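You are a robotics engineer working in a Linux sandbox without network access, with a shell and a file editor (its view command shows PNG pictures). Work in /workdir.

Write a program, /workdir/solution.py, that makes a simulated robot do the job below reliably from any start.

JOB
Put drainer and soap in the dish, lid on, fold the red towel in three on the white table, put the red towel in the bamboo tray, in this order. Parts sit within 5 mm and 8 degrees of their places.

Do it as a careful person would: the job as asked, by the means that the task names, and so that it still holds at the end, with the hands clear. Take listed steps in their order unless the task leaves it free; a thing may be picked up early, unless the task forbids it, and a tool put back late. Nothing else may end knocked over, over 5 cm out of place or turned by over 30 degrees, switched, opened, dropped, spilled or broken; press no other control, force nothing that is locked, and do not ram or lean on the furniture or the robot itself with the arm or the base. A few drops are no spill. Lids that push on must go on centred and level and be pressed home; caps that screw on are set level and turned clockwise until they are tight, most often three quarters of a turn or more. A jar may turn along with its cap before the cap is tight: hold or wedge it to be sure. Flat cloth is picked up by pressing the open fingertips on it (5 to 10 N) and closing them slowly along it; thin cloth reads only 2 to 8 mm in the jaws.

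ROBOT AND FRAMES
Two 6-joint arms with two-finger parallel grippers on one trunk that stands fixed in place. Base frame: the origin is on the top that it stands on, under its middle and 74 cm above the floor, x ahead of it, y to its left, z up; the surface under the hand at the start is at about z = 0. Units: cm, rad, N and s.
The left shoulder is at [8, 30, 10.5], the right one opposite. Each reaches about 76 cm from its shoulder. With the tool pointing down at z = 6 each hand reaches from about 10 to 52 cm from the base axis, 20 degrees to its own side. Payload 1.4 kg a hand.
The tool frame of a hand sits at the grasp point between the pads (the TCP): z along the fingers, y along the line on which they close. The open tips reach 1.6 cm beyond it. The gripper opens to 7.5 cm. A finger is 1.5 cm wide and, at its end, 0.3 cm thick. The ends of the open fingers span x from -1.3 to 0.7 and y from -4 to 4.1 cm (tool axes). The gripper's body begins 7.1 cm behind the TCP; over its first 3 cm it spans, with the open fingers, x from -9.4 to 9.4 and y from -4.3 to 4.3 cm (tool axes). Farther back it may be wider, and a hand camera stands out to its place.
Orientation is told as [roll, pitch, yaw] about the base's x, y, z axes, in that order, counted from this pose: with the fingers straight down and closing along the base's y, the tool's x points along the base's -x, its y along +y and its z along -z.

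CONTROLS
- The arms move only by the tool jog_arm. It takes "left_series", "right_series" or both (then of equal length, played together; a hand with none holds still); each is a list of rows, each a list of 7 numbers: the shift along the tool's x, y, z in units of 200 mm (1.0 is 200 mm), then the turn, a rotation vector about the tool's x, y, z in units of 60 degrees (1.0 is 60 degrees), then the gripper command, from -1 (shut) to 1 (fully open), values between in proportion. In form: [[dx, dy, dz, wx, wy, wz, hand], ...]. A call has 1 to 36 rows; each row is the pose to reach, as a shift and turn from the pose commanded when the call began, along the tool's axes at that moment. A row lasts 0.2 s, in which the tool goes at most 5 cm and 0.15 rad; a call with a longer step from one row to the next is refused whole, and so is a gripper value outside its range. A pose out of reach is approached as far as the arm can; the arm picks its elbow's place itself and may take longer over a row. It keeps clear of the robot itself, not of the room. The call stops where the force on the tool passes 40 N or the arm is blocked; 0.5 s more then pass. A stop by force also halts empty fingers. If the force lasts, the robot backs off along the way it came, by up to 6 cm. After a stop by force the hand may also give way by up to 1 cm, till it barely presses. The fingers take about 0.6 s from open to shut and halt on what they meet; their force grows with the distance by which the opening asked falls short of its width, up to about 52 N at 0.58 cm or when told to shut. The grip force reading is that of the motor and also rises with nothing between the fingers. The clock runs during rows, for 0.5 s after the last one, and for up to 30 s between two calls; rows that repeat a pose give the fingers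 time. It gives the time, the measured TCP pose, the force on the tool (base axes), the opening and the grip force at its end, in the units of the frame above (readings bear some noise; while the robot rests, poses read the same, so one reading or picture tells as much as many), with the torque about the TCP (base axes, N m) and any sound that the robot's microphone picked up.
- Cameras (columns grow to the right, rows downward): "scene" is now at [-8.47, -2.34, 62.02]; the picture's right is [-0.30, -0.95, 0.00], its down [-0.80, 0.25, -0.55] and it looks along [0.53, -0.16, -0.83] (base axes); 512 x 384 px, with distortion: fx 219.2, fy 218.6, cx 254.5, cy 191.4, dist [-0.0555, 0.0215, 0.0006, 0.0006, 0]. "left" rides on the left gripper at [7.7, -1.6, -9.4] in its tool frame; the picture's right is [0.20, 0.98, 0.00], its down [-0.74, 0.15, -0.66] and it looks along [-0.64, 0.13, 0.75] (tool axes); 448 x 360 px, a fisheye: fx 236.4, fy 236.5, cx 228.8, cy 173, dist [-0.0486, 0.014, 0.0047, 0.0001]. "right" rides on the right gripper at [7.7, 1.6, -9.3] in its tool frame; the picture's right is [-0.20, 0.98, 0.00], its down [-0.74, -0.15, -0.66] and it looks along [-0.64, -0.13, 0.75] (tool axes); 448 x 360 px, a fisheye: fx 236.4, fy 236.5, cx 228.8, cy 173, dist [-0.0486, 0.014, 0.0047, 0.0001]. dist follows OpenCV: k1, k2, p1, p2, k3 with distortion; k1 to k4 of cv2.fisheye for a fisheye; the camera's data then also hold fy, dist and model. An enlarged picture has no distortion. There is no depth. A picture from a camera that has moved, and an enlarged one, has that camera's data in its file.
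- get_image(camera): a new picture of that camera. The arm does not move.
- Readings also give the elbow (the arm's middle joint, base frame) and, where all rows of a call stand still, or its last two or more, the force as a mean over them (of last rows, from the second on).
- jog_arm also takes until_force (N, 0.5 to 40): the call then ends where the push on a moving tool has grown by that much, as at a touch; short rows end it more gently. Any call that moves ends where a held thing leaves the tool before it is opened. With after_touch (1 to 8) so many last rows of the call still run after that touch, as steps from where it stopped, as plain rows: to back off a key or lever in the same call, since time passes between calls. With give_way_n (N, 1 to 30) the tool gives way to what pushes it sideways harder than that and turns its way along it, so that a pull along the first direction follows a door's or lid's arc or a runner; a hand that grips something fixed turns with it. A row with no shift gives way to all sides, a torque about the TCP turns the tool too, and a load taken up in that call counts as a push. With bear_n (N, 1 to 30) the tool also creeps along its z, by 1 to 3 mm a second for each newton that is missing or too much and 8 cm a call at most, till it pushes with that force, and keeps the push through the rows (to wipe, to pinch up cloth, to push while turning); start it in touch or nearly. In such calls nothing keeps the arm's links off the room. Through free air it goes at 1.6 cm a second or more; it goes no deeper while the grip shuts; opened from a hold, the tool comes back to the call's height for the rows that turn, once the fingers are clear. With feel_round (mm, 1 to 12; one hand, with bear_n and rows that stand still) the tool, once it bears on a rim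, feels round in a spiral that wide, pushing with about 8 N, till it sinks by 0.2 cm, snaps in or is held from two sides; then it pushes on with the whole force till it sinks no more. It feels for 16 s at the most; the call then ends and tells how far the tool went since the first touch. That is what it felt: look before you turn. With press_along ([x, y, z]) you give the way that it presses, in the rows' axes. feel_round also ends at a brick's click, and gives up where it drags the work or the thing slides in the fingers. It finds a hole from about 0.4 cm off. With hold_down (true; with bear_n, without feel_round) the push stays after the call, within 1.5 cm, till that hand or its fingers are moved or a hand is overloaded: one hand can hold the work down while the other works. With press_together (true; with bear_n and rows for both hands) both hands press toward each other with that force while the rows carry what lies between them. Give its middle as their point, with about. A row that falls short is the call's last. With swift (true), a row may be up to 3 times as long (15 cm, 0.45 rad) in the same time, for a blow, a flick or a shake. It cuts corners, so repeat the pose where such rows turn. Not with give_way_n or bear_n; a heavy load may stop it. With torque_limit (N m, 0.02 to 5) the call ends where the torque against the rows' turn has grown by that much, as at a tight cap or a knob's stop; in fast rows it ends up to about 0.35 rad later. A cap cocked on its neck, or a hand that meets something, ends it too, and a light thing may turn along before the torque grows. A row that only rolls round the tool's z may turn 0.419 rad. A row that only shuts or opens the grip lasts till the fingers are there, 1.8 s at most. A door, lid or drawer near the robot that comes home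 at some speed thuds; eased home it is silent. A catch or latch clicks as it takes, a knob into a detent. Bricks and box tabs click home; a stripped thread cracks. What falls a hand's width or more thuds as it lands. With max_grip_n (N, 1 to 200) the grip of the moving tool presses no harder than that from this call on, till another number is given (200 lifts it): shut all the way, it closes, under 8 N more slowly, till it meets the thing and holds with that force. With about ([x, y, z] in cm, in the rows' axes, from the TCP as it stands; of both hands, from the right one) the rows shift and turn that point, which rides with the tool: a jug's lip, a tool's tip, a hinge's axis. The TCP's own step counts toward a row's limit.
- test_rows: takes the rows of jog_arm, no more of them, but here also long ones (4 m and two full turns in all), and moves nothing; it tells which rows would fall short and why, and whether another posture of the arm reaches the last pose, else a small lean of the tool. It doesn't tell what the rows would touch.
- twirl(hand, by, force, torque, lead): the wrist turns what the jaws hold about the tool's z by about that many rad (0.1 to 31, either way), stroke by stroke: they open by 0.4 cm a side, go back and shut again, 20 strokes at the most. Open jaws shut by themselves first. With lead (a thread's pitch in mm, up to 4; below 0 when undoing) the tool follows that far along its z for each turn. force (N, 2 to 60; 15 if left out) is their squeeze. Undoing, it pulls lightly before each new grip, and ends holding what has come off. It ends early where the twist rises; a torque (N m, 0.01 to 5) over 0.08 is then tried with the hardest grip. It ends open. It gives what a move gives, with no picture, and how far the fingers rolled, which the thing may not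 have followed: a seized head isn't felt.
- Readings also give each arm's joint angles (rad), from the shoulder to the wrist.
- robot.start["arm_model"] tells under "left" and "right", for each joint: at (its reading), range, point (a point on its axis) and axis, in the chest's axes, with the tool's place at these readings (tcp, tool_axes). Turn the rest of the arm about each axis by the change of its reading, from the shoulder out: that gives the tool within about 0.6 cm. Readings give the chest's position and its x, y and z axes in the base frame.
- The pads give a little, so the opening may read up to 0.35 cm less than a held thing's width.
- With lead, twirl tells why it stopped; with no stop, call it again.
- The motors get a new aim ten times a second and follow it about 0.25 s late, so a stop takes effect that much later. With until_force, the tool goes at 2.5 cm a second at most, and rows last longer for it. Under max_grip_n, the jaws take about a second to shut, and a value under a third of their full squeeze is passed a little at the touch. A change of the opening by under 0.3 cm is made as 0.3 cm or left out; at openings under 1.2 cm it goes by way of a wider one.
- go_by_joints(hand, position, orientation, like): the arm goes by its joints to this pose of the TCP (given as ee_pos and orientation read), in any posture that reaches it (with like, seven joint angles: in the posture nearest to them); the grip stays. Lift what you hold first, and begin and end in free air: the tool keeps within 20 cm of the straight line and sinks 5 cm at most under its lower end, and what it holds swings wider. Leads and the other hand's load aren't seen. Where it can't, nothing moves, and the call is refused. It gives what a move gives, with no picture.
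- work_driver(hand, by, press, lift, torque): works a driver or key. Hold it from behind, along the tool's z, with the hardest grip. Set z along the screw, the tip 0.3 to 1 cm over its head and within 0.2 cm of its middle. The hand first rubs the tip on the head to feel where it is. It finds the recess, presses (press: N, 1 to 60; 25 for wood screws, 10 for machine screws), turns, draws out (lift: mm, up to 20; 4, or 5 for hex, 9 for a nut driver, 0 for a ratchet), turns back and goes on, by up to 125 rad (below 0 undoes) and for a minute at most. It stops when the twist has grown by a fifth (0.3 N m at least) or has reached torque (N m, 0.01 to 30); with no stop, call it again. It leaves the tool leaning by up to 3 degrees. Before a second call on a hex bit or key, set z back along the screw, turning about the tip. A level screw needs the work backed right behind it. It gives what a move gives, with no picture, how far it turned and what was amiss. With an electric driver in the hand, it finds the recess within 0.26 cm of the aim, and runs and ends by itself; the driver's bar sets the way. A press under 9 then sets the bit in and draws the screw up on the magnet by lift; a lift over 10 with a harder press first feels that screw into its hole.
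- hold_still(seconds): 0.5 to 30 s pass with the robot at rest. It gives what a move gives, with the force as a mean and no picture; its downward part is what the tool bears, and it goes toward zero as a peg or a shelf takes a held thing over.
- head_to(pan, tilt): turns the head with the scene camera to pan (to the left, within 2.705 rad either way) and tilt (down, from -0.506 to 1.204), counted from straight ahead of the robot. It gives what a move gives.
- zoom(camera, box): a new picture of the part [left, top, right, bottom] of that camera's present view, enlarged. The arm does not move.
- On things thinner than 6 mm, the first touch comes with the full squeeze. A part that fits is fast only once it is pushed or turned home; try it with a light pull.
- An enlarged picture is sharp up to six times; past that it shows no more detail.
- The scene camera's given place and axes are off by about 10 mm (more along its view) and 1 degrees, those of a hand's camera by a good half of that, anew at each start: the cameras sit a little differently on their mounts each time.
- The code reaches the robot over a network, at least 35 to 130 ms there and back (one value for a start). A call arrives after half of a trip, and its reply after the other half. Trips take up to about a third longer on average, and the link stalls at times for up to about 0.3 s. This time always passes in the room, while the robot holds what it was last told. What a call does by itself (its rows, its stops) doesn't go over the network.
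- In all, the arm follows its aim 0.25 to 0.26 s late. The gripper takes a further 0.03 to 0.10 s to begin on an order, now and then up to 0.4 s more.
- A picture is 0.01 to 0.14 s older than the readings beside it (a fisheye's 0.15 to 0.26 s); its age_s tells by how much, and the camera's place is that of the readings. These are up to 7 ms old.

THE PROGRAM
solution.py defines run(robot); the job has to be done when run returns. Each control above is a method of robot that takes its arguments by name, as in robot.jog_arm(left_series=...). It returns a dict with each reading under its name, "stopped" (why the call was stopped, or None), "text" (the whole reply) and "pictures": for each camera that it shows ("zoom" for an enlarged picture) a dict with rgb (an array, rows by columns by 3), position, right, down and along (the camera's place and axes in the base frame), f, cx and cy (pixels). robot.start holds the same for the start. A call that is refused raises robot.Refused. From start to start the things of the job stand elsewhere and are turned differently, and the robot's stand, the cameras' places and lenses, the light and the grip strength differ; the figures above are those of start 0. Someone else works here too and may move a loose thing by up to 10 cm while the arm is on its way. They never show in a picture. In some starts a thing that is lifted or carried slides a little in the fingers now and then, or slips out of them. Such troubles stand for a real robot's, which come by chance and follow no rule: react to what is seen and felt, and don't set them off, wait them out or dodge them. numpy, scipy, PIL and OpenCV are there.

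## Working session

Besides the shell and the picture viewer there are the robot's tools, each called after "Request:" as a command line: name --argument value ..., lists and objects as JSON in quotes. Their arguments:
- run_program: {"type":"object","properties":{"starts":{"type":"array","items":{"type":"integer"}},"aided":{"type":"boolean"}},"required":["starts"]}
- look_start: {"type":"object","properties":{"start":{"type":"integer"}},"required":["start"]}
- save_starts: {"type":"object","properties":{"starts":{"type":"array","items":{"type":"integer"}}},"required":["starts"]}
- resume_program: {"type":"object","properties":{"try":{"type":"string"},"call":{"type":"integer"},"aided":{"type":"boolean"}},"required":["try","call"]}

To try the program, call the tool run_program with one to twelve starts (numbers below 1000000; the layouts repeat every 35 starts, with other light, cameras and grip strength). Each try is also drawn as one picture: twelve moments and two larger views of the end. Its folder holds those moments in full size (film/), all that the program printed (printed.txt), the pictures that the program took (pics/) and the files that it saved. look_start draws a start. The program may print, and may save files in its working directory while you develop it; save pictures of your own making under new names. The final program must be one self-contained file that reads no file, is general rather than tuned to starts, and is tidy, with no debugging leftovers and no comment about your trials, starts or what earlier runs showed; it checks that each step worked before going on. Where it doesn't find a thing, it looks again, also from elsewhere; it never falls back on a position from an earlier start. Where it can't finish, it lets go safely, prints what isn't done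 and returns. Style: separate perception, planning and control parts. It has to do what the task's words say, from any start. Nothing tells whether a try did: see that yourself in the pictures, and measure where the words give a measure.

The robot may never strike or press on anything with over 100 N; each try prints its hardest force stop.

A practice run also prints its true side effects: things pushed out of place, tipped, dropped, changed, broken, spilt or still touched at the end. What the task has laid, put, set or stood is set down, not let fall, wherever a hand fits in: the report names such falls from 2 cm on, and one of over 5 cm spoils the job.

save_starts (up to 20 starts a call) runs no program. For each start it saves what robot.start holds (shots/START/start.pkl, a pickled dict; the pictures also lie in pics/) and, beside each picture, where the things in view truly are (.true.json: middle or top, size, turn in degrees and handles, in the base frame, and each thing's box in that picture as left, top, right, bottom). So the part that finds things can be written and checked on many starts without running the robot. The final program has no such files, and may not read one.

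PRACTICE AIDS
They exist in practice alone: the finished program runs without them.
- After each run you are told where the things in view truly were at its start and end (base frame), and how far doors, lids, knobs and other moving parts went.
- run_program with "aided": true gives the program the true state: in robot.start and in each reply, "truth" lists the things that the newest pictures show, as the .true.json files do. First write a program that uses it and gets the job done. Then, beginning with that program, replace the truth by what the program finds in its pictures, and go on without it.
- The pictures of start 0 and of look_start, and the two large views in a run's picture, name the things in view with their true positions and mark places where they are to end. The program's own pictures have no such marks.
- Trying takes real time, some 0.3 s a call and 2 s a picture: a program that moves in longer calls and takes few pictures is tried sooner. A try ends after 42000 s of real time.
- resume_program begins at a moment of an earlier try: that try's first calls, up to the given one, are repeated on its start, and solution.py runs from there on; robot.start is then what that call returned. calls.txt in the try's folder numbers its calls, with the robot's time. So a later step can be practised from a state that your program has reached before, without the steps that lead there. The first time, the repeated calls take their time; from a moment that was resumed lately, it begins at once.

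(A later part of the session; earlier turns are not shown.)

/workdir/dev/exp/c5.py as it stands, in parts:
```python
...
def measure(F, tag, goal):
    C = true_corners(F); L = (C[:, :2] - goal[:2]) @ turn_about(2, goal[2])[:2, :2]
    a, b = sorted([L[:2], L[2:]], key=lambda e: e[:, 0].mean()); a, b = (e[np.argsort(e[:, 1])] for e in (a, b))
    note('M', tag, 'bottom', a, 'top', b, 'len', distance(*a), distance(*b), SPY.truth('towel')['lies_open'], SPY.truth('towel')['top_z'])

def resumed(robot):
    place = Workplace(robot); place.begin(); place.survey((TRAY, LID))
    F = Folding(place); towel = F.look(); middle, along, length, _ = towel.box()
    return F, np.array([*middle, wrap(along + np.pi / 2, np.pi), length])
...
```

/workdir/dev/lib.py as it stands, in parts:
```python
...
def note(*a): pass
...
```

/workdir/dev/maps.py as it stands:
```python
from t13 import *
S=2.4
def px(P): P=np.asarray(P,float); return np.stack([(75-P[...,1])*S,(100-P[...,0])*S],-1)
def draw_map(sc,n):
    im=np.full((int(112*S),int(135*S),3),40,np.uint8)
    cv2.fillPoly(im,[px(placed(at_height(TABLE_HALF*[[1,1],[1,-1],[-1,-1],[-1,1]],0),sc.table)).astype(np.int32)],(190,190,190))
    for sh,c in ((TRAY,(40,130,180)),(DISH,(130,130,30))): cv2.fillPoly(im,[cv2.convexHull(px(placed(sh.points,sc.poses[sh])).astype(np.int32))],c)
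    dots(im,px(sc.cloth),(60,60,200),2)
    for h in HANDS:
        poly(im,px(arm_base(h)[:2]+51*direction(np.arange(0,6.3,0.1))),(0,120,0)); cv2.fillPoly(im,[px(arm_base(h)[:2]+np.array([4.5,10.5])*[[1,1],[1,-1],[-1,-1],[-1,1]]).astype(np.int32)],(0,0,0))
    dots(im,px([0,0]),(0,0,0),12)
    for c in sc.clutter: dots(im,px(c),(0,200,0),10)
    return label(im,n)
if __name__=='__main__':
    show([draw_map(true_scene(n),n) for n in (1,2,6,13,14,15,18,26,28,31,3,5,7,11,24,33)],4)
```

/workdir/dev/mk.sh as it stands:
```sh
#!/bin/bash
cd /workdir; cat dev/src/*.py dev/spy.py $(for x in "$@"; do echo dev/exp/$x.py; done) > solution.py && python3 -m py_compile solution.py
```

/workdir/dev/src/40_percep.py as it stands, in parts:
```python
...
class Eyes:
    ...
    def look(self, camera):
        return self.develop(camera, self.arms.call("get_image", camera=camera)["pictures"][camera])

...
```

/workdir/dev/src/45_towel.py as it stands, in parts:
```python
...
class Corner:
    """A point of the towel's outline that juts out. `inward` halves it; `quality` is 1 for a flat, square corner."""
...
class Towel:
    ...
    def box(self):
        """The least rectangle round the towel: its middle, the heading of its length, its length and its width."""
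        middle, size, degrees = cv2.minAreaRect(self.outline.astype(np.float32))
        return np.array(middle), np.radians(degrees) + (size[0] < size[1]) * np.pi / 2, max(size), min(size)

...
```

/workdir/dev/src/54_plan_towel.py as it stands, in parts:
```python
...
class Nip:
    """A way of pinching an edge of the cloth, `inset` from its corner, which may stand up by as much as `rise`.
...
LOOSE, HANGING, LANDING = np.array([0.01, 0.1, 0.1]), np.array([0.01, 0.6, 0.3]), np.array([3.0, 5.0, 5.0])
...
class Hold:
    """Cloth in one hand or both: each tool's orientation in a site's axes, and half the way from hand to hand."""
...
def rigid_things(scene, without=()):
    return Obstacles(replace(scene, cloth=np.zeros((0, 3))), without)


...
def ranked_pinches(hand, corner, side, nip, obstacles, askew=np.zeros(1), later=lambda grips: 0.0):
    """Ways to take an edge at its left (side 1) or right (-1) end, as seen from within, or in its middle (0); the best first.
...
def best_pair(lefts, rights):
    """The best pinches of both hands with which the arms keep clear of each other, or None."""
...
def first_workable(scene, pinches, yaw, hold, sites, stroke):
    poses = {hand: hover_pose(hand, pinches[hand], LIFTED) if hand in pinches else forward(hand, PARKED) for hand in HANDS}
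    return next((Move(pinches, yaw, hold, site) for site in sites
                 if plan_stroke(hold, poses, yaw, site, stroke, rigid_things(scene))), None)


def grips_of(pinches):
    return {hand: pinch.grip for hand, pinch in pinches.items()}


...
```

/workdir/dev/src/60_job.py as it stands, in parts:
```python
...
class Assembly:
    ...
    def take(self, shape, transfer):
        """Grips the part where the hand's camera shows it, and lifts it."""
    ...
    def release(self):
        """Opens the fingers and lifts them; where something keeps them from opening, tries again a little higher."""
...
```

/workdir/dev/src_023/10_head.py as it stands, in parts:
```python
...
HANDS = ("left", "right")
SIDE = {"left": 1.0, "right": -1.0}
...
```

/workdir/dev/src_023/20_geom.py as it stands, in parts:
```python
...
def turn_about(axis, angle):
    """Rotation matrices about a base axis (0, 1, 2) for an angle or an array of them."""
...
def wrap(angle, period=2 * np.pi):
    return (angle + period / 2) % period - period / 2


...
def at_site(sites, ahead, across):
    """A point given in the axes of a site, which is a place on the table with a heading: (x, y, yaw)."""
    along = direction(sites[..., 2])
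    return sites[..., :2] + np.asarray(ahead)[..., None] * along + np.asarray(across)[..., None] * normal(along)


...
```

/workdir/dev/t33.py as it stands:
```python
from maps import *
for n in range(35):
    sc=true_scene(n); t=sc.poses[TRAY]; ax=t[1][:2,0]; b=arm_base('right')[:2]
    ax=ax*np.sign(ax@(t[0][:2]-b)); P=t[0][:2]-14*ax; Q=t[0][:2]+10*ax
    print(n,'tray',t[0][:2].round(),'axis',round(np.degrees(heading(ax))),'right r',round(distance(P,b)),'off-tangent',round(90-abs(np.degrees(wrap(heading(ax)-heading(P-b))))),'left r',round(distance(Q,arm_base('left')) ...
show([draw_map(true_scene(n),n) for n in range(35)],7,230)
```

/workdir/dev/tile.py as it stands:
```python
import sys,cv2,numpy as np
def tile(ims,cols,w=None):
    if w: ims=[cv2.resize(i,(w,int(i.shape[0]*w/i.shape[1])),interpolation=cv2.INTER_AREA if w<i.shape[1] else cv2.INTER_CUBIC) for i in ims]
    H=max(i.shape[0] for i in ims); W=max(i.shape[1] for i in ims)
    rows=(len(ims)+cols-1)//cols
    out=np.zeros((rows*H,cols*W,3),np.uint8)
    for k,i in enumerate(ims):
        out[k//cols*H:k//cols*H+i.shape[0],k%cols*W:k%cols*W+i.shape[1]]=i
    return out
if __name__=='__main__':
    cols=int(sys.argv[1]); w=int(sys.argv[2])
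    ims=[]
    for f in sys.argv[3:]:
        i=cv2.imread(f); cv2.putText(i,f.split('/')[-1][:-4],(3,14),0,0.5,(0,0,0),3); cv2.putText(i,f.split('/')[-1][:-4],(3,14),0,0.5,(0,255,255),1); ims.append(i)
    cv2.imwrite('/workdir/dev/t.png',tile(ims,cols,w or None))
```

```bash
cd /workdir/dev && python3 t33.py
```

```text
0 tray [47. 47.] axis 7 right r 80 off-tangent 27 left r 54 dish [ 36. -35.] table yaw 76
1 tray [78. 42.] axis 134 right r 103 off-tangent -7 left r 68 dish [ 30. -16.] table yaw 32
2 tray [56. 55.] axis 142 right r 97 off-tangent -1 left r 52 dish [ 20. -21.] table yaw 56
3 tray [37. 34.] axis 7 right r 64 off-tangent 23 left r 42 dish [ 30. -20.] table yaw 89
4 tray [36. 46.] axis -2 right r 78 off-tangent 10 left r 43 dish [ 34. -28.] table yaw 76
5 tray [40. 38.] axis 149 right r 76 off-tangent -7 left r 29 dish [ 21. -16.] table yaw 77
6 tray [43. 44.] axis 148 right r 83 off-tangent -4 left r 35 dish [ 23. -25.] table yaw 59
7 tray [39. 31.] axis -10 right r 66 off-tangent 7 left r 43 dish [ 40. -22.] table yaw 87
8 tray [37. 38.] axis 0 right r 70 off-tangent 14 left r 42 dish [ 40. -36.] table yaw 88
9 tray [35. 44.] axis -3 right r 77 off-tangent 8 left r 41 dish [ 42. -16.] table yaw 92
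10 tray [31. 44.] axis 19 right r 70 off-tangent 29 left r 38 dish [ 49. -33.] table yaw 100
11 tray [38. 25.] axis -9 right r 60 off-tangent 8 left r 42 dish [ 35. -26.] table yaw 84
12 tray [42. 43.] axis -24 right r 82 off-tangent -8 left r 46 dish [ 31. -19.] table yaw 78
13 tray [53. 50.] axis 124 right r 88 off-tangent 17 left r 50 dish [ 41. -10.] table yaw 54
14 tray [66. 41.] axis 119 right r 89 off-tangent 12 left r 59 dish [31. -3.] table yaw 36
15 tray [62. 47.] axis -25 right r 94 off-tangent 3 left r 67 dish [33. -4.] table yaw 46
16 tray [40. 26.] axis -13 right r 62 off-tangent 6 left r 44 dish [ 52. -31.] table yaw 92
17 tray [49. 40.] axis -24 right r 81 off-tangent -2 left r 52 dish [ 44. -26.] table yaw 76
18 tray [55. 51.] axis -25 right r 94 off-tangent -3 left r 60 dish [18.  6.] table yaw 56
19 tray [29. 52.] axis -5 right r 84 off-tangent 1 left r 39 dish [ 51. -32.] table yaw 92
20 tray [45. 46.] axis -21 right r 85 off-tangent -3 left r 50 dish [ 32. -30.] table yaw 78
21 tray [40. 30.] axis 15 right r 60 off-tangent 35 left r 44 dish [ 19. -46.] table yaw 90
22 tray [47. 39.] axis -23 right r 79 off-tangent -2 left r 50 dish [ 41. -32.] table yaw 81
23 tray [40. 37.] axis 12 right r 67 off-tangent 29 left r 44 dish [ 36. -46.] table yaw 84
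24 tray [45. 19.] axis -23 right r 60 off-tangent 2 left r 50 dish [ 39. -51.] table yaw 77
25 tray [39. 36.] axis -6 right r 71 off-tangent 10 left r 44 dish [ 40. -33.] table yaw 84
26 tray [70. 52.] axis 130 right r 102 off-tangent 4 left r 65 dish [27.  7.] table yaw 47
27 tray [42. 25.] axis -23 right r 65 off-tangent -2 left r 46 dish [ 37. -43.] table yaw 83
28 tray [47. 56.] axis -19 right r 95 off-tangent -2 left r 55 dish [ 23. -22.] table yaw 58
29 tray [40. 42.] axis 0 right r 74 off-tangent 16 left r 46 dish [ 39. -20.] table yaw 80
30 tray [38. 50.] axis -8 right r 84 off-tangent 4 left r 45 dish [ 34. -38.] table yaw 84
31 tray [70. 37.] axis -36 right r 92 off-tangent -1 left r 73 dish [ 16. -14.] table yaw 34
32 tray [37. 39.] axis -4 right r 72 off-tangent 10 left r 42 dish [ 36. -28.] table yaw 85
33 tray [22. 59.] axis 5 right r 88 off-tangent 6 left r 39 dish [55. -8.] table yaw 101
34 tray [42. 44.] axis -19 right r 81 off-tangent -3 left r 47 dish [ 35. -34.] table yaw 77
```

View /workdir/dev/t.png

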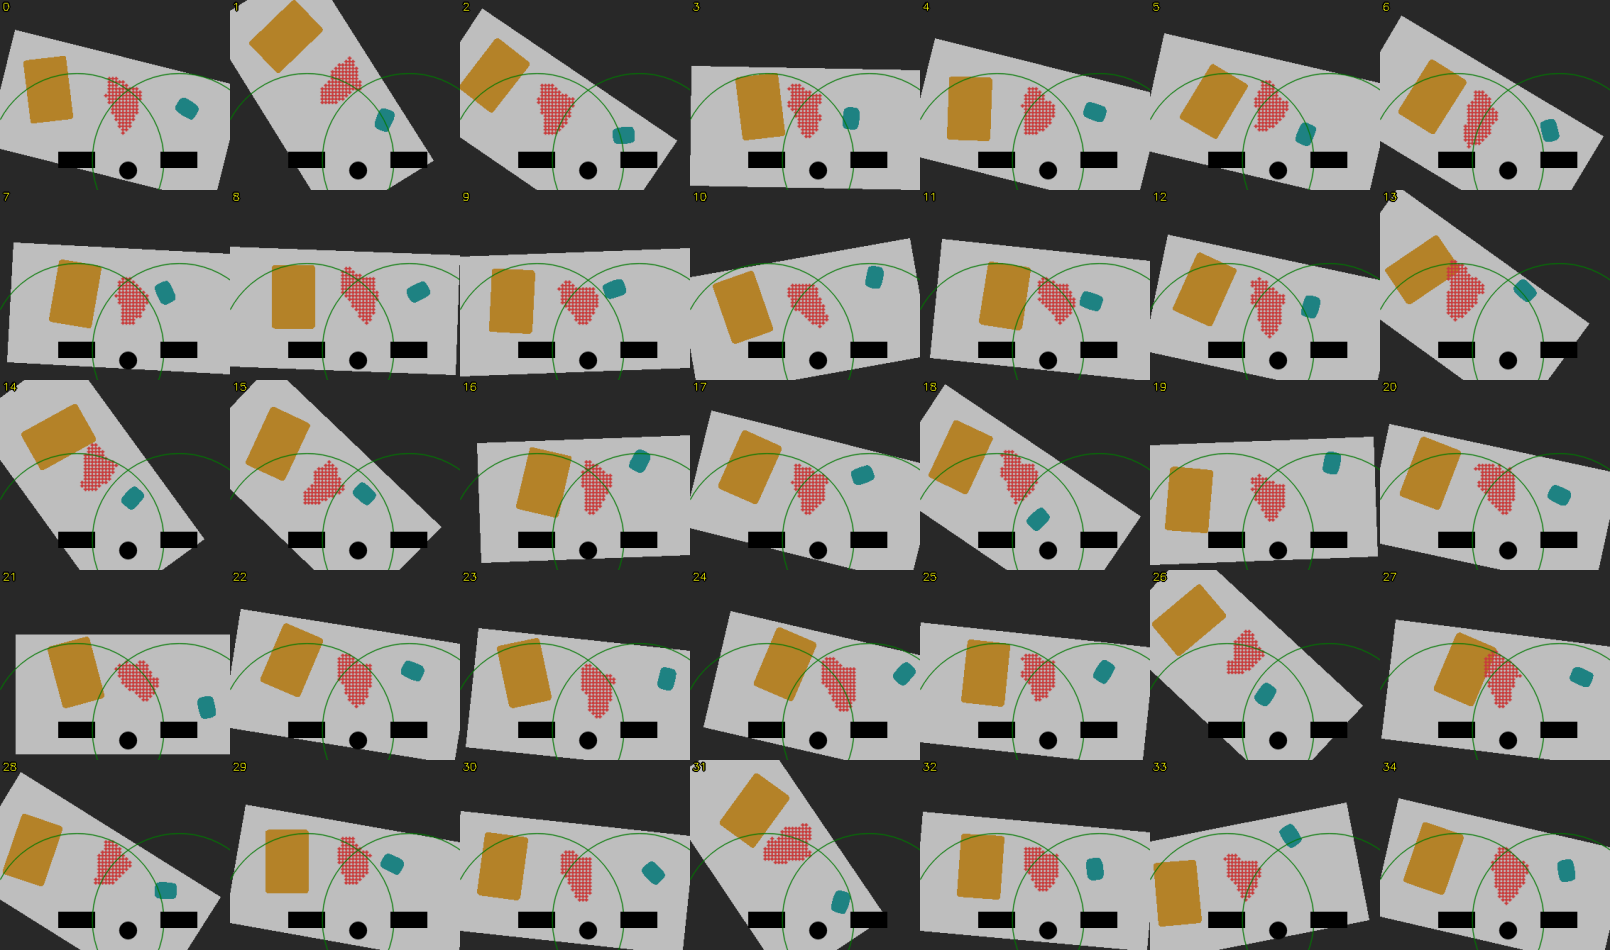

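View /workdir/start0/pics/000_scene.png

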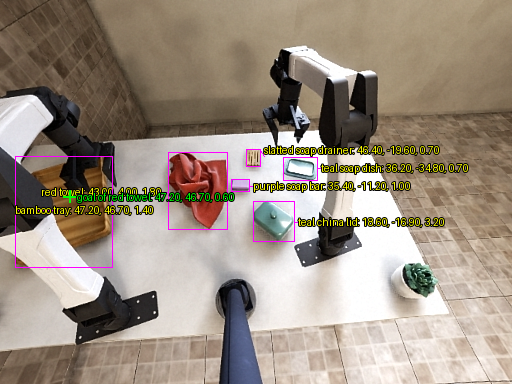

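```bash
cd /workdir && cat runs/027*/out.txt | cut -c1-220 | tail -20; cat dev/t13.py | head -30; cat dev/t22.py
```

```text
14 196s/17 towel [[45.66,3.11],1.35,31.30,18.25] 533.25 0 True
14 196s/17 T look [[49.0,-13.0,2.3],[56.4,14.6,1.7],[40.1,18.7,0.3],[34.4,-10.6,0.3]] 0.36 2.70
16 196s/19 found tray 0.93 [37.15,33.73,-0.0]
17 196s/20 found lid 1.00 [30.47,-18.96,0.5]
19 196s/22 towel [[45.65,3.1],1.35,31.29,18.24] 532.94 0 True
19 196s/22 T look [[49.0,-13.0,2.3],[56.4,14.6,1.7],[40.1,18.7,0.3],[34.4,-10.6,0.3]] 0.36 2.70
19 196s/22 CRASH ll last):
  File "solution.py", line 2175, in run
    try: f(robot)
         ~^^^^^^^
  File "solution.py", line 2276, in run
    move = plan_two(stack, goal, F.scene); F.take(move); F.stroke(move.site, LAY_IN); F.release(0.5, 6.0)
  File "solution.py", line 2270, in plan_two
    return first_workable(scene, pinches, stack[2], Hold(grips_of(pinches), HALF, HANGING, LANDING), [goal], LAY_IN)
                                                         ~~~~~~~~^^^^^^^^^
  File "solution.py", line 1665, in grips_of
    return {hand: pinch.grip for hand, pinch in pinches.items()}
                                                ^^^^^^^^^^^^^
AttributeError: 'NoneType' object has no attribute 'items'

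exec(open('/workdir/dev/lib.py').read())
import time
def true_scene(n):
    st=shot(n); T=st['truth']; t=find(T,'table'); sc=Scene(standing(t['top'][:2],np.radians(t['yaw'])))
    for sh in (TRAY,DISH,DRAINER,SOAP,LID):
        t=find(T,{'soap':'soap bar'}.get(sh.name,sh.name)); sc.poses[sh]=standing(t['centre'][:2],np.radians(t['yaw']+(90 if sh is TRAY else 0)))
    v=View.of(st['pictures']['scene']); v.rgb=balanced(v.rgb,white_point(v.rgb)); sc.cloth=cloth_points(v,sc.table); return sc
if __name__=='__main__':
  for n in range(35):
    sc=true_scene(n); line=f'{n} cloth {len(sc.cloth)}'; t0=time.time()
    for sh in (DRAINER,SOAP,LID):
        line+=f' | {sh.name[:3]}'
        for k in range(3):
            tr=plan_transfer(sh,sc,True)
            
            line+=f' {tr.hand[0].upper()} t{np.arccos(-tr.grip[1][2,2]):.2f} w{tr.width}'+('' if tr.into_dish else f' via{tr.goal[0][:2].round()}'); sc.poses[sh]=tr.goal
            if tr.into_dish: break
        sc.poses[sh]=sc.seat(sh)
    print(line,f'{time.time()-t0:.1f}s',flush=True)
from maps import *
import lib,t13
notes=[]
t13.__dict__['note']=lambda *a: notes.append(a)
class FT:
    def __init__(s,site): s.e=[[Corner(at_site(site,0,sd*15.),0.) for sd in (-1,1)]]
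    def open_edges(s): return s.e
def rect(site,a,b,h=15.): return px(at_site(site,np.array([a,a,b,b]),np.array([-h,h,h,-h])))
ims=[]
for n in map(int,sys.argv[1:]) if len(sys.argv)>1 else range(35):
    sc=true_scene(n)
    for sh in SEAT: sc.poses[sh]=sc.seat(sh)
    st=shot(n); t=find(st['truth'],'towel'); v=View.of(st['pictures']['scene']); v.rgb=balanced(v.rgb,white_point(v.rgb)); tw=Towel(v,t['centre'][:2])
    C=np.array(t['own_corners']); pair=[min(tw.corners,key=lambda c:distance(c.tip,C[k])) for k in (2,3)]; off=C[3,:2]-pair[1].tip
    for c in pair: c.tip=c.tip+off
    tw.likely_edges=lambda:[pair]
    im=draw_map(sc,n); t0=time.time(); notes.clear(); line=f'{n}'
    tl=lambda m:[round(float(np.arccos(-p.rot[2,2])),1) for p in m.pinches.values()]
    m=plan_spread(tw,sc); site=m.site if m else notes[0][1]; line+=f' spread {site} c{notes[0][2]:.1f} '+(f'{tl(m)} y{m.yaw:.1f}' if m else 'NONE'); poly(im,rect(site,0,-30),(255,0,0))
    notes.clear(); m=plan_fold(FT(site),sc)
    if notes:
        site=m.site if m else notes[0][1]; line+=f' | fold {site} c{notes[0][2]:.1f} '+(f'{tl(m)}' if m else 'NONE'); poly(im,rect(site,0,16),(0,0,255))
        notes.clear(); m=plan_stow(np.array([*at_site(site,8,0),site[2]+np.pi/2,30]),sc)
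        line+=' | stow '+(f'c{notes[0][1]:.1f} {wrap(m.yaw):.1f}>{m.site[2]-m.yaw+wrap(m.yaw):.1f} {notes[0][4][0]:.1f}' if m else 'NONE')
    else: line+=' | no edge pinch'
    print(line,f'{time.time()-t0:.0f}s',flush=True); ims.append(im)
show(ims[:16],4)
```

```bash
cd /workdir
cat > dev/exp/e15.py <<'EOF'
HALF = 11.5
def plan_two(stack, goal, scene, way, nip, stroke):
    ends = {hand: Corner(at_site(stack, way * stack[3] / 2, SIDE[hand] * HALF), stack[2] + np.pi * (way > 0)) for hand in HANDS}
    pinches = best_pair(*(ranked_pinches(hand, ends[hand], 0, nip, rigid_things(scene)) for hand in HANDS))
    if pinches is None: return None
    grips = {hand: turn_about(2, np.pi * (way < 0)) @ grip for hand, grip in grips_of(pinches).items()}
    return first_workable(scene, pinches, stack[2], Hold(grips, HALF, HANGING, LANDING), [goal], stroke)
@guarded
def run(robot):
    global AT_STACK
    F, stack = resumed(robot); towel = F.look()
    for way, goal, nip in [(-1, (38, 1, -0.1), Nip(opening=7.0, beyond=1.0, lean=0.2, slide=1.5, press=5.0, thickness=0.6)),
                      (1, (38, 2, 0.1), Nip(opening=7.0, beyond=1.0, lean=0.13, press=8.0, thickness=0.6)),
                      (-1, (39, 1, 0.0), Nip(opening=7.0, beyond=0.7, lean=0.15, press=8.0, thickness=0.6))]:
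        AT_STACK = nip; goal = np.array(goal, float)
        stroke = [[(way * a, z) for a, z in leg] for leg in [[(-9, 18)], [(-7, 13), (-2, 8.5), (3, 5), (4.5, 3.4)]]]
        middle, along, length, width = towel.box(); stack = np.array([*middle, wrap(along + np.pi / 2, np.pi), width - 1])
        move = plan_two(stack, goal, F.scene, way, nip, stroke)
        if move is None: note('no plan', way); continue
        F.take(move); F.stroke(move.site, stroke); F.release(0.5 * way, 6.0)
        towel = F.look(); measure(F, 'two', goal)
EOF
dev/mk.sh c4 c5 e15
```

```text
(no output)
```

Request:
resume_program --try "024_start38" --call 160 --aided true

```text
start 38: the program ran to its end; ended at 317 s after 105 calls; force stops 0; side effects: none; picture: runs/028_start38/film.png
truly, at the start (base frame, cm): teal soap dish middle [30.4, -19.6, 0.7], turned 174.0 degrees; slatted soap drainer middle [43.7, -16.0, 0.7], turned 56.0 degrees; purple soap bar middle [50.6, -0.8, 1.0], turned -154.0 degrees; teal china lid middle [48.5, -35.7, 3.2], turned 175.0 degrees; red towel middle [35.9, 7.8, 2.0], its own corners [[48.0, 16.0, 0.9], [32.0, 13.4, 0.3], [16.5, 4.5, 2.7], [43.4, -2.6, 0.3]], 29% lying open; white table top [24.8, 5.7, 0.0], turned 89.0 degrees; bamboo tray inside top [37.3, 33.7, 0.6], turned 97.0 degrees; bamboo tray middle [37.3, 33.7, 1.4], turned 97.0 degrees
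truly, at the end (base frame, cm): teal soap dish middle [30.4, -19.1, 0.7], turned 173.0 degrees; teal china lid middle [30.6, -19.0, 3.7], turned 173.0 degrees; red towel middle [37.4, 1.3, 1.1], its own corners [[45.3, -13.1, 2.4], [44.3, 16.4, 0.9], [32.1, 15.1, 0.3], [27.3, -12.4, 0.5]], 33% lying open; white table top [24.8, 5.7, 0.0], turned 89.0 degrees; bamboo tray inside top [37.3, 33.7, 0.6], turned 97.0 degrees
```

```bash
cd /workdir && grep -v found runs/028*/out.txt | cut -c1-200; ls runs/028*/ | head -80 | tr '\n' ' '; python3 dev/tile.py 6 320 $(ls runs/028*/*.jpg | grep -E 'towel|leg|lifted_left|released_left' | tail -n +2)
```

```text
6 196s/7 table [24.93,6.0,0.0] 89.00 [-0.08,-0.28,-0.07,0.02,-0.0,0.01]
14 196s/16 towel [[45.66,3.11],1.35,31.30,18.25] 533.25 0 True
14 196s/16 T look [[49.0,-13.0,2.3],[56.4,14.6,1.7],[40.1,18.7,0.3],[34.4,-10.6,0.3]] 0.36 2.70
19 196s/20 towel [[45.65,3.1],1.35,31.29,18.24] 532.94 0 True
19 196s/20 T look [[49.0,-13.0,2.3],[56.4,14.6,1.7],[40.1,18.7,0.3],[34.4,-10.6,0.3]] 0.36 2.70
19 196s/21 pinch left [42.21,15.67] 0.22 0.07
20 206s/25 pinch right [37.15,-6.77] 0.22 0.07
23 211s/30 aimed left [-0.63,0.14] 0.93
24 211s/31 aimed right [0.15,-0.03] 0.83
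29 218s/56 pressed {left:[[1.27,-0.34,0.38],[0.40,-1.80,4.00]],right:[[1.34,-1.22,0.63],[-4.70,-2.80,4.70]]}
33 222s/90 lifted {left:0.86,right:1.19}
38 226s/127 T leg [[47.3,-15.3,9.9],[50.6,13.9,9.6],[47.1,12.9,19.2],[44.6,-13.9,17.2]] 0.11 23.30
40 230s/157 T leg [[41.5,-15.3,2.4],[46.2,13.9,0.9],[35.0,14.2,4.6],[32.1,-12.9,3.0]] 0.25 8.50
50 240s/193 towel [[36.76,0.53],1.49,30.95,17.78] 515.12 1 True
50 240s/193 T look [[41.8,-15.3,2.4],[46.2,13.9,0.8],[28.9,15.2,0.3],[26.8,-13.1,0.5]] 0.36 2.40
51 240s/194 M two bottom [[-9.74,-15.15],[-10.47,13.22]] top [[5.41,-15.84],[6.87,13.65]] len 28.38 29.53 0.36 2.40
51 240s/195 pinch left [43.59,11.5] 0.16 0.07
52 246s/201 pinch right [41.67,-11.42] 0.13 0.04
55 251s/208 aimed left [-0.35,0.03] 0.94
56 251s/209 aimed right [-2.14,0.18] 0.85
57 254s/221 pressed {left:[[0.52,-0.0,0.6],[-3.70,1.50,5.20]],right:[[0.7,-0.74,0.3],[0.10,-1.40,7.80]]}
61 261s/291 lifted {left:1.12,right:0.79}
65 266s/331 T leg [[29.8,-11.7,22.3],[28.5,14.2,19.3],[29.2,15.3,4.8],[32.3,-14.0,3.7]] 0.11 22.30
67 270s/359 T leg [[44.8,-10.2,8.3],[41.8,16.1,4.7],[32.9,15.2,0.3],[36.5,-14.1,0.3]] 0.27 8.30
77 280s/391 towel [[40.8,1.52],1.67,30.62,17.83] 490.94 1 True
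77 280s/391 T look [[50.5,-11.3,0.7],[46.2,16.9,0.8],[32.9,15.1,0.3],[36.6,-14.1,0.3]] 0.35 3.00
78 280s/391 M two bottom [[-3.0,-15.88],[-3.77,13.54]] top [[11.11,-14.48],[9.65,14.01]] len 29.43 28.53 0.35 3.00
78 280s/392 pinch left [34.11,12.44] 0.18 0.07
79 286s/398 pinch right [36.3,-10.46] 0.25 0.18
82 291s/406 aimed left [-0.25,-0.02] 0.90
83 291s/407 aimed right [0.45,0.04] 0.56
84 293s/417 pressed {left:[[0.03,-0.31,0.41],[1.90,-0.20,7.80]],right:[[0.55,-0.75,0.57],[1.10,1.70,13.40]]}
88 298s/457 lifted {left:1.06,right:0.99}
92 302s/495 T leg [[49.2,-12.1,7.1],[50.7,16.8,10.0],[46.8,14.6,17.1],[47.8,-11.7,17.0]] 0.11 22.90
94 306s/521 T leg [[45.3,-13.0,2.4],[44.4,16.4,0.9],[34.0,14.9,2.7],[35.2,-12.1,2.9]] 0.25 8.70
104 316s/547 towel [[37.93,1.44],1.53,31.08,20.05] 493.31 1 False
104 316s/547 T look [[45.3,-13.1,2.4],[44.3,16.4,0.9],[32.1,15.1,0.3],[27.3,-12.4,0.5]] 0.33 3.40
105 316s/548 M two bottom [[-11.7,-13.4],[-6.9,14.1]] top [[6.3,-14.1],[5.3,15.4]] len 27.92 29.52 0.33 3.40
014_towel.jpg 019_towel.jpg 030_pressed_left.jpg 031_pressed_right.jpg 034_lifted_left.jpg 035_lifted_right.jpg 038_leg.jpg 040_leg.jpg 042_released_left.jpg 043_released_right.jpg 050_towel.jpg 058_pressed_left.jpg 059_pressed_right.jpg 062_lifted_left.jpg 063_lifted_right.jpg 065_leg.jpg 067_leg.jpg 069_released_left.jpg 070_released_right.jpg 077_towel.jpg 085_pressed_left.jpg 086_pressed_right.jpg 089_lifted_left.jpg 090_lifted_right.jpg 092_leg.jpg 094_leg.jpg 096_released_left.jpg 097_released_right.jpg 104_towel.jpg calls.txt film film.png log.pkl out.txt pics printed.txt solution.py 
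```

View /workdir/dev/t.png

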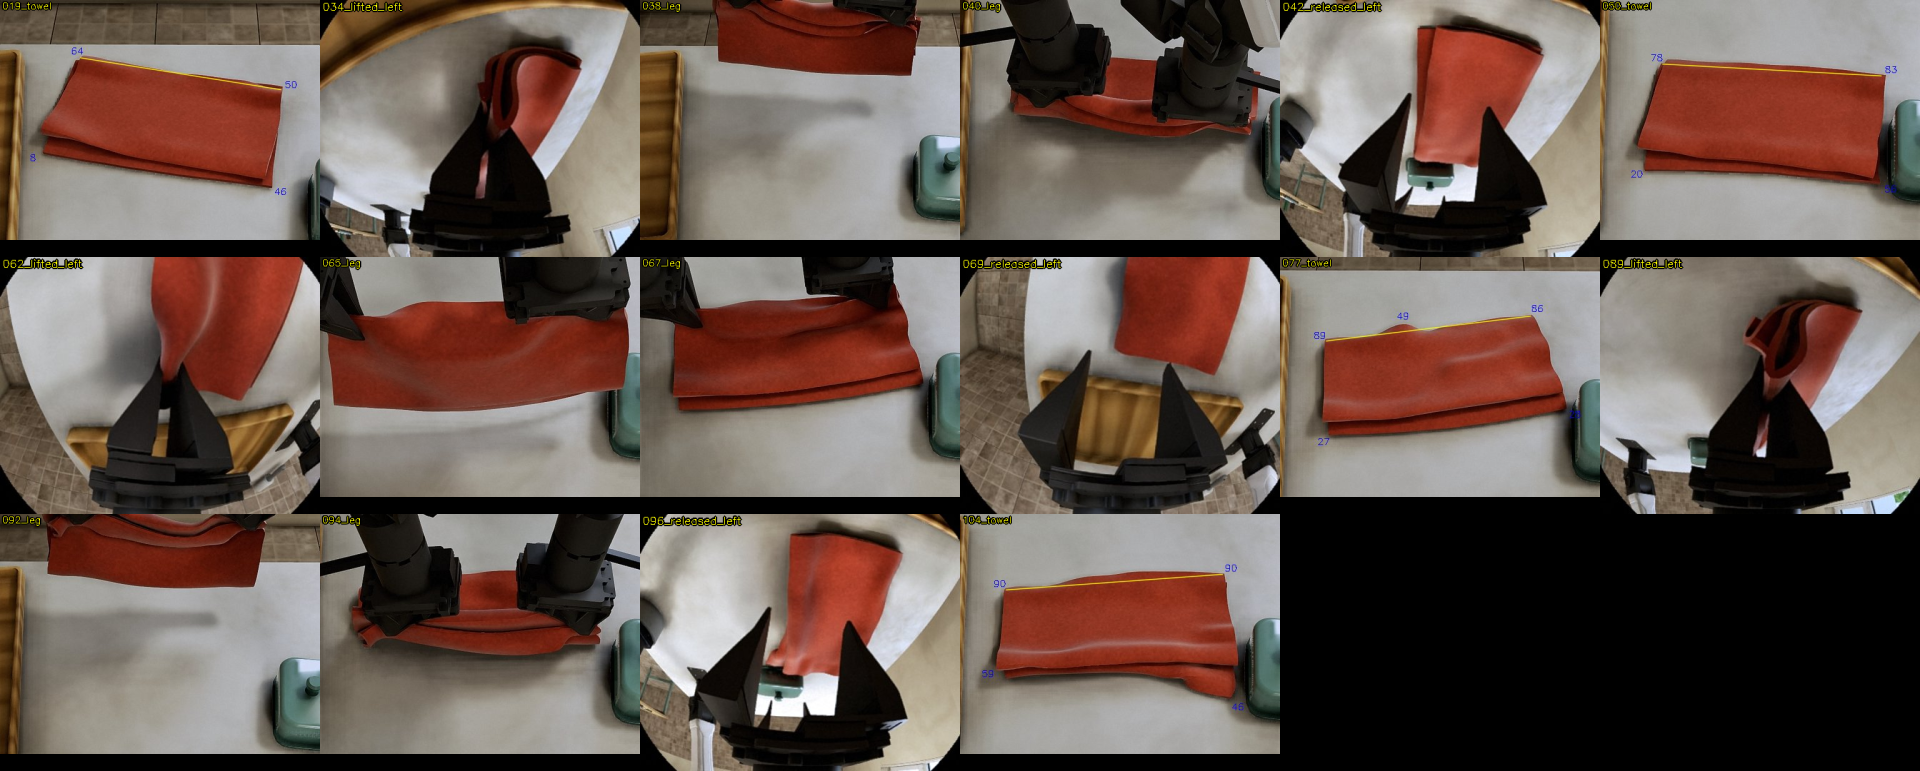

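```bash
cd /workdir
cat dev/src/52_plan_parts.py
```

```text
# ======================================================================================================================
# Planning: moving the parts
# ======================================================================================================================

@dataclass(frozen=True)
class Handling:
    """How a part is handled.

    It is held at `hold_height` with the tips `depth` farther on; its foot is carried at `carry_height`, or at
    `over_dish`, and lined up at `last_check`. `widths` tells its width for each turn of the hand, in degrees.
    """
    hold_height: float
    depth: float
    carry_height: float
    over_dish: float
    last_check: float
    widths: dict


HANDLING = {DRAINER: Handling(0.95, 0.35, 3.0, 3.0, 1.8, {0: 5.2, 180: 5.2}),
            SOAP: Handling(1.2, 0.48, 3.2, 3.4, 2.7, {0: 4.0, 180: 4.0, 90: 6.2, 270: 6.2}),
            LID: Handling(5.8, 1.0, 3.0, 5.4, 2.0, dict.fromkeys(range(0, 360, 15), 2.0))}
HOVER = 3.2
ABOVE_RIM = DISH.height + 0.3


@dataclass
class Transfer:
    """One hand's way of taking a part to a goal. `grip` is the tool's pose in the part's frame."""
    hand: str
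    grip: tuple
    width: float
    goal: tuple
    into_dish: bool
    scene: Scene

    @property
    def opening(self):
        return min(self.width + 2.6, OPEN)


class Grips:
    """All the ways of holding a part, as tool poses in the part's frame."""

    def __init__(self, shape):
        handling = HANDLING[shape]
        yaws, tilts = np.array(list(itertools.product(handling.widths, np.arange(-0.825, 0.83, 0.075)))).T
        self.widths = np.array([handling.widths[yaw] for yaw in yaws])
        self.rots = tool_axes(np.radians(yaws), tilts)
        self.tcps = tcp_for(handling.hold_height * UP + handling.depth * self.rots[..., 2], self.rots)
        self.cost = 2 * np.abs(tilts) + 1.5 * (self.widths > 6)

    def costs(self, hand, pose, lift, obstacles):
        """For each grip, how awkward it is with the part at this pose and up to `lift` above; infinite if it can't be."""
        tcps, rots = placed(self.tcps, pose), pose[1] @ self.rots
        allowed = obstacles.clearance(hand, (tcps + lift * UP, rots), 0.0, room=0.04) > 0.5
        for width in np.unique(self.widths):
            pick = allowed & (self.widths == width)
            allowed[pick] = obstacles.clearance(hand, (tcps[pick], rots[pick]), min(width + 2.6, OPEN)) > 0.1
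        joints = inverse(hand, tcps, rots)
        cost = 3 * np.maximum(0.25 - joint_room(joints), 0) + 0.08 * joints[:, 5] ** 2
        for farther in (1.0, 2.2):
            cost += 0.4 * (joint_room(inverse(hand, tcps + at_height(farther * direction(bearing(hand, tcps)), lift), rots)) < 0.02)
        return np.where(allowed, cost, np.inf)


def footprint(shape, pose, margin=0.3):
    """Spheres along the lower edge of a thing, for one pose or an array of them."""
    ring = at_height(square_grid((0, 0), 1, 0.5).reshape(-1, 2) * (shape.half - 0.5), 0.5)
    return pose[0][..., None, :] + ring @ np.swapaxes(pose[1], -1, -2), np.full(len(ring), 0.5 + margin)


def body_gap(points):
    """How far points near the table are from the arms' base plates and the camera pole."""
    plates = np.abs(np.abs(points[..., :2]) - (6, 30)) - (4.5, 10.5)
    return np.minimum(np.linalg.norm(np.maximum(plates, 0), axis=-1), distance(points, (0, 0)) - 5.5)


def carry_path(shape, hand, grip, start, goal, scene, most_lean=0.0):
    """Tool poses that take a held part, level and low, from one pose to another, or None."""
    obstacles = Obstacles(scene, without=(shape,))
    vias = np.vstack([(start[0] + goal[0])[:2] / 2, square_grid((30, 0), 60, 4.0).reshape(-1, 2)])
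    lengths = distance(vias, start[0]) + distance(vias, goal[0])
    vias = vias[np.argsort(lengths)][np.sort(lengths) < lengths[0] + 30]
    turn = wrap(yaw_of(goal) - yaw_of(start))
    for extra, via in itertools.product((0.0, 5.0), vias):
        height = HANDLING[shape].carry_height + extra
        counts = [int(distance(via, end[0]) / 2.5) + 2 for end in (start, goal)]
        places = resample([at_height(point, height) for point in (start[0], via, goal[0])], counts)
        places = np.vstack([at_height(start[0], height), places, goal[0]])
        for end in (start[0], goal[0]):
            places[:-1, 2] = np.maximum(places[:-1, 2], end[2] - 0.3 * np.maximum(distance(places[:-1], end) - 11, 0))
        if table_margin(scene.table, places).min() < 2:
            continue
        along = np.linspace(0, 1, len(places))
        for by, power, lean in itertools.product((turn, turn - 2 * np.pi * np.sign(turn)), (1.0, 2.5, 0.4),
                                                 np.arange(0, most_lean + 1e-6, 0.06)):
            rots = turn_about(2, yaw_of(start) + by * along ** power)
            poses = leaning(hand, (places + rots @ grip[0] + lean * shape.half[0] * UP, rots @ grip[1]), lean)
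            joints = inverse(hand, *poses)
            if joint_room(joints).min() > 0.03 and np.abs(np.diff(joints, axis=0)).max() < 1.2:
                feet = footprint(shape, (places, rots))
                if min(obstacles.gap(*feet).min(), body_gap(feet[0]).min() + 1.5, obstacles.arm_gap(hand, joints, 0).min() - 0.5) > 0:
                    return list(zip(*poses))
    return None


def spare_places(shape, scene, near):
    """Free places on the table for a part, the nearest first."""
    places = square_grid((30, 0), 60, 4.0).reshape(-1, 2)
    radius = np.linalg.norm(shape.half) + 1.5
    gaps = Obstacles(scene, without=(shape,)).gap(at_height(places, 0.0)[:, None], np.array([radius]))
    places = places[(gaps > 0) & (table_margin(scene.table, places) > radius) & (body_gap(places) > radius)]
    return places[np.argsort(distance(places, scene.poses[shape][0]) + 0.6 * distance(places, near))]


def plan_transfer(shape, scene, into_dish):
    """The way to move a part, if need be with the hand brushing the towel."""
    for share in (1.0, 0.6, 0.2):
        transfer = transfer_among(shape, replace(scene, cloth=scene.cloth * [1, 1, share] - (1 - share) * UP), into_dish)
        if transfer:
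            return transfer
    raise Failed(f"no hand can move the {shape.name}")


def transfer_among(shape, scene, into_dish):
    """The way to put a part in the dish or, if that is not wanted or can't be done in one go, to a place from which it can."""
    grips, start, seat = Grips(shape), scene.poses[shape], scene.seat(shape)
    near = [other for other in (DISH, DRAINER, SOAP) if other in scene.poses and
            distance(scene.poses[other][0], seat[0]) < 2.5]
    at_start = Obstacles(scene, without=(shape, *near) if distance(start[0], seat[0]) < 6 else (shape,))
    at_seat, elsewhere = Obstacles(scene, without=(shape, *near)), Obstacles(scene, without=(shape,))
    seats = [(seat[0], turn_about(2, turn) @ seat[1]) for turn in (0, np.pi)]
    picks = {hand: grips.costs(hand, start, HOVER, at_start) + grips.cost for hand in HANDS}
    lift = HANDLING[shape].over_dish - SEAT[shape]
    puts = {(hand, k): grips.costs(hand, seats[k], lift, at_seat) for hand in HANDS for k in (0, 1)}

    lifted = (at_height(start[0], HANDLING[shape].over_dish if distance(start[0], seat[0]) < 12 else 0.0), start[1])

    def best_of(options, into_dish):
        ranked = sorted(((cost[index], index, hand, goal) for hand, goal, cost in options
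                         for index in np.argsort(cost)[:3] if np.isfinite(cost[index])), key=lambda option: option[0])
        for _, index, hand, goal in ranked[:5]:
            grip = grips.tcps[index], grips.rots[index]
            height = HANDLING[shape].over_dish if into_dish else HANDLING[shape].carry_height
            if carry_path(shape, hand, grip, lifted, (at_height(goal[0], height), goal[1]), scene):
                return Transfer(hand, grip, grips.widths[index], goal, into_dish, scene)
        return None

    transfer = into_dish and best_of([(hand, seats[k], picks[hand] + cost + 0.15 * abs(wrap(yaw_of(seats[k]) - yaw_of(start))))
                                      for (hand, k), cost in puts.items()], True)
    if transfer:
        return transfer
    finishes = {hand: np.minimum(puts[hand, 0], puts[hand, 1]) + grips.cost for hand in HANDS}
    options = []
    for xy in spare_places(shape, scene, seat[0])[:90:2]:
        for yaw in yaw_of(start) + np.radians(np.arange(0, 360, 30)):
            goal = standing(xy, yaw)
            costs = {hand: grips.costs(hand, goal, HOVER + 2, elsewhere) for hand in HANDS}
            after = min((costs[hand] + finishes[hand]).min() for hand in HANDS) + 0.03 * distance(xy, start[0])
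            options += [(hand, goal, picks[hand] + costs[hand] + after) for hand in HANDS]
    return best_of(options, False)


def lined_up(tool, part, dish, height):
    """The tool's pose that brings the held part square over the dish; all three poses are as one picture shows them."""
    local = compose(inverted(dish), part)
    level = turn_about(2, yaw_of(dish))
    spin = -wrap(yaw_of(local), np.pi)
    lean = np.cross(local[1][:, 2], UP)
    lean *= max(1 - 0.06 / max(np.linalg.norm(lean), 1e-6), 0)
    turn = level @ turn_about(2, spin) @ rotation_matrix(lean) @ level.T
    return part[0] + level @ (height * UP - local[0]) + turn @ (tool[0] - part[0]), turn @ tool[1]


def lowest_tip(tool):
    """The height of the lowest corner of the fingertips."""
    return placed(FINGER[:3], tool)[:, 2].min()
```

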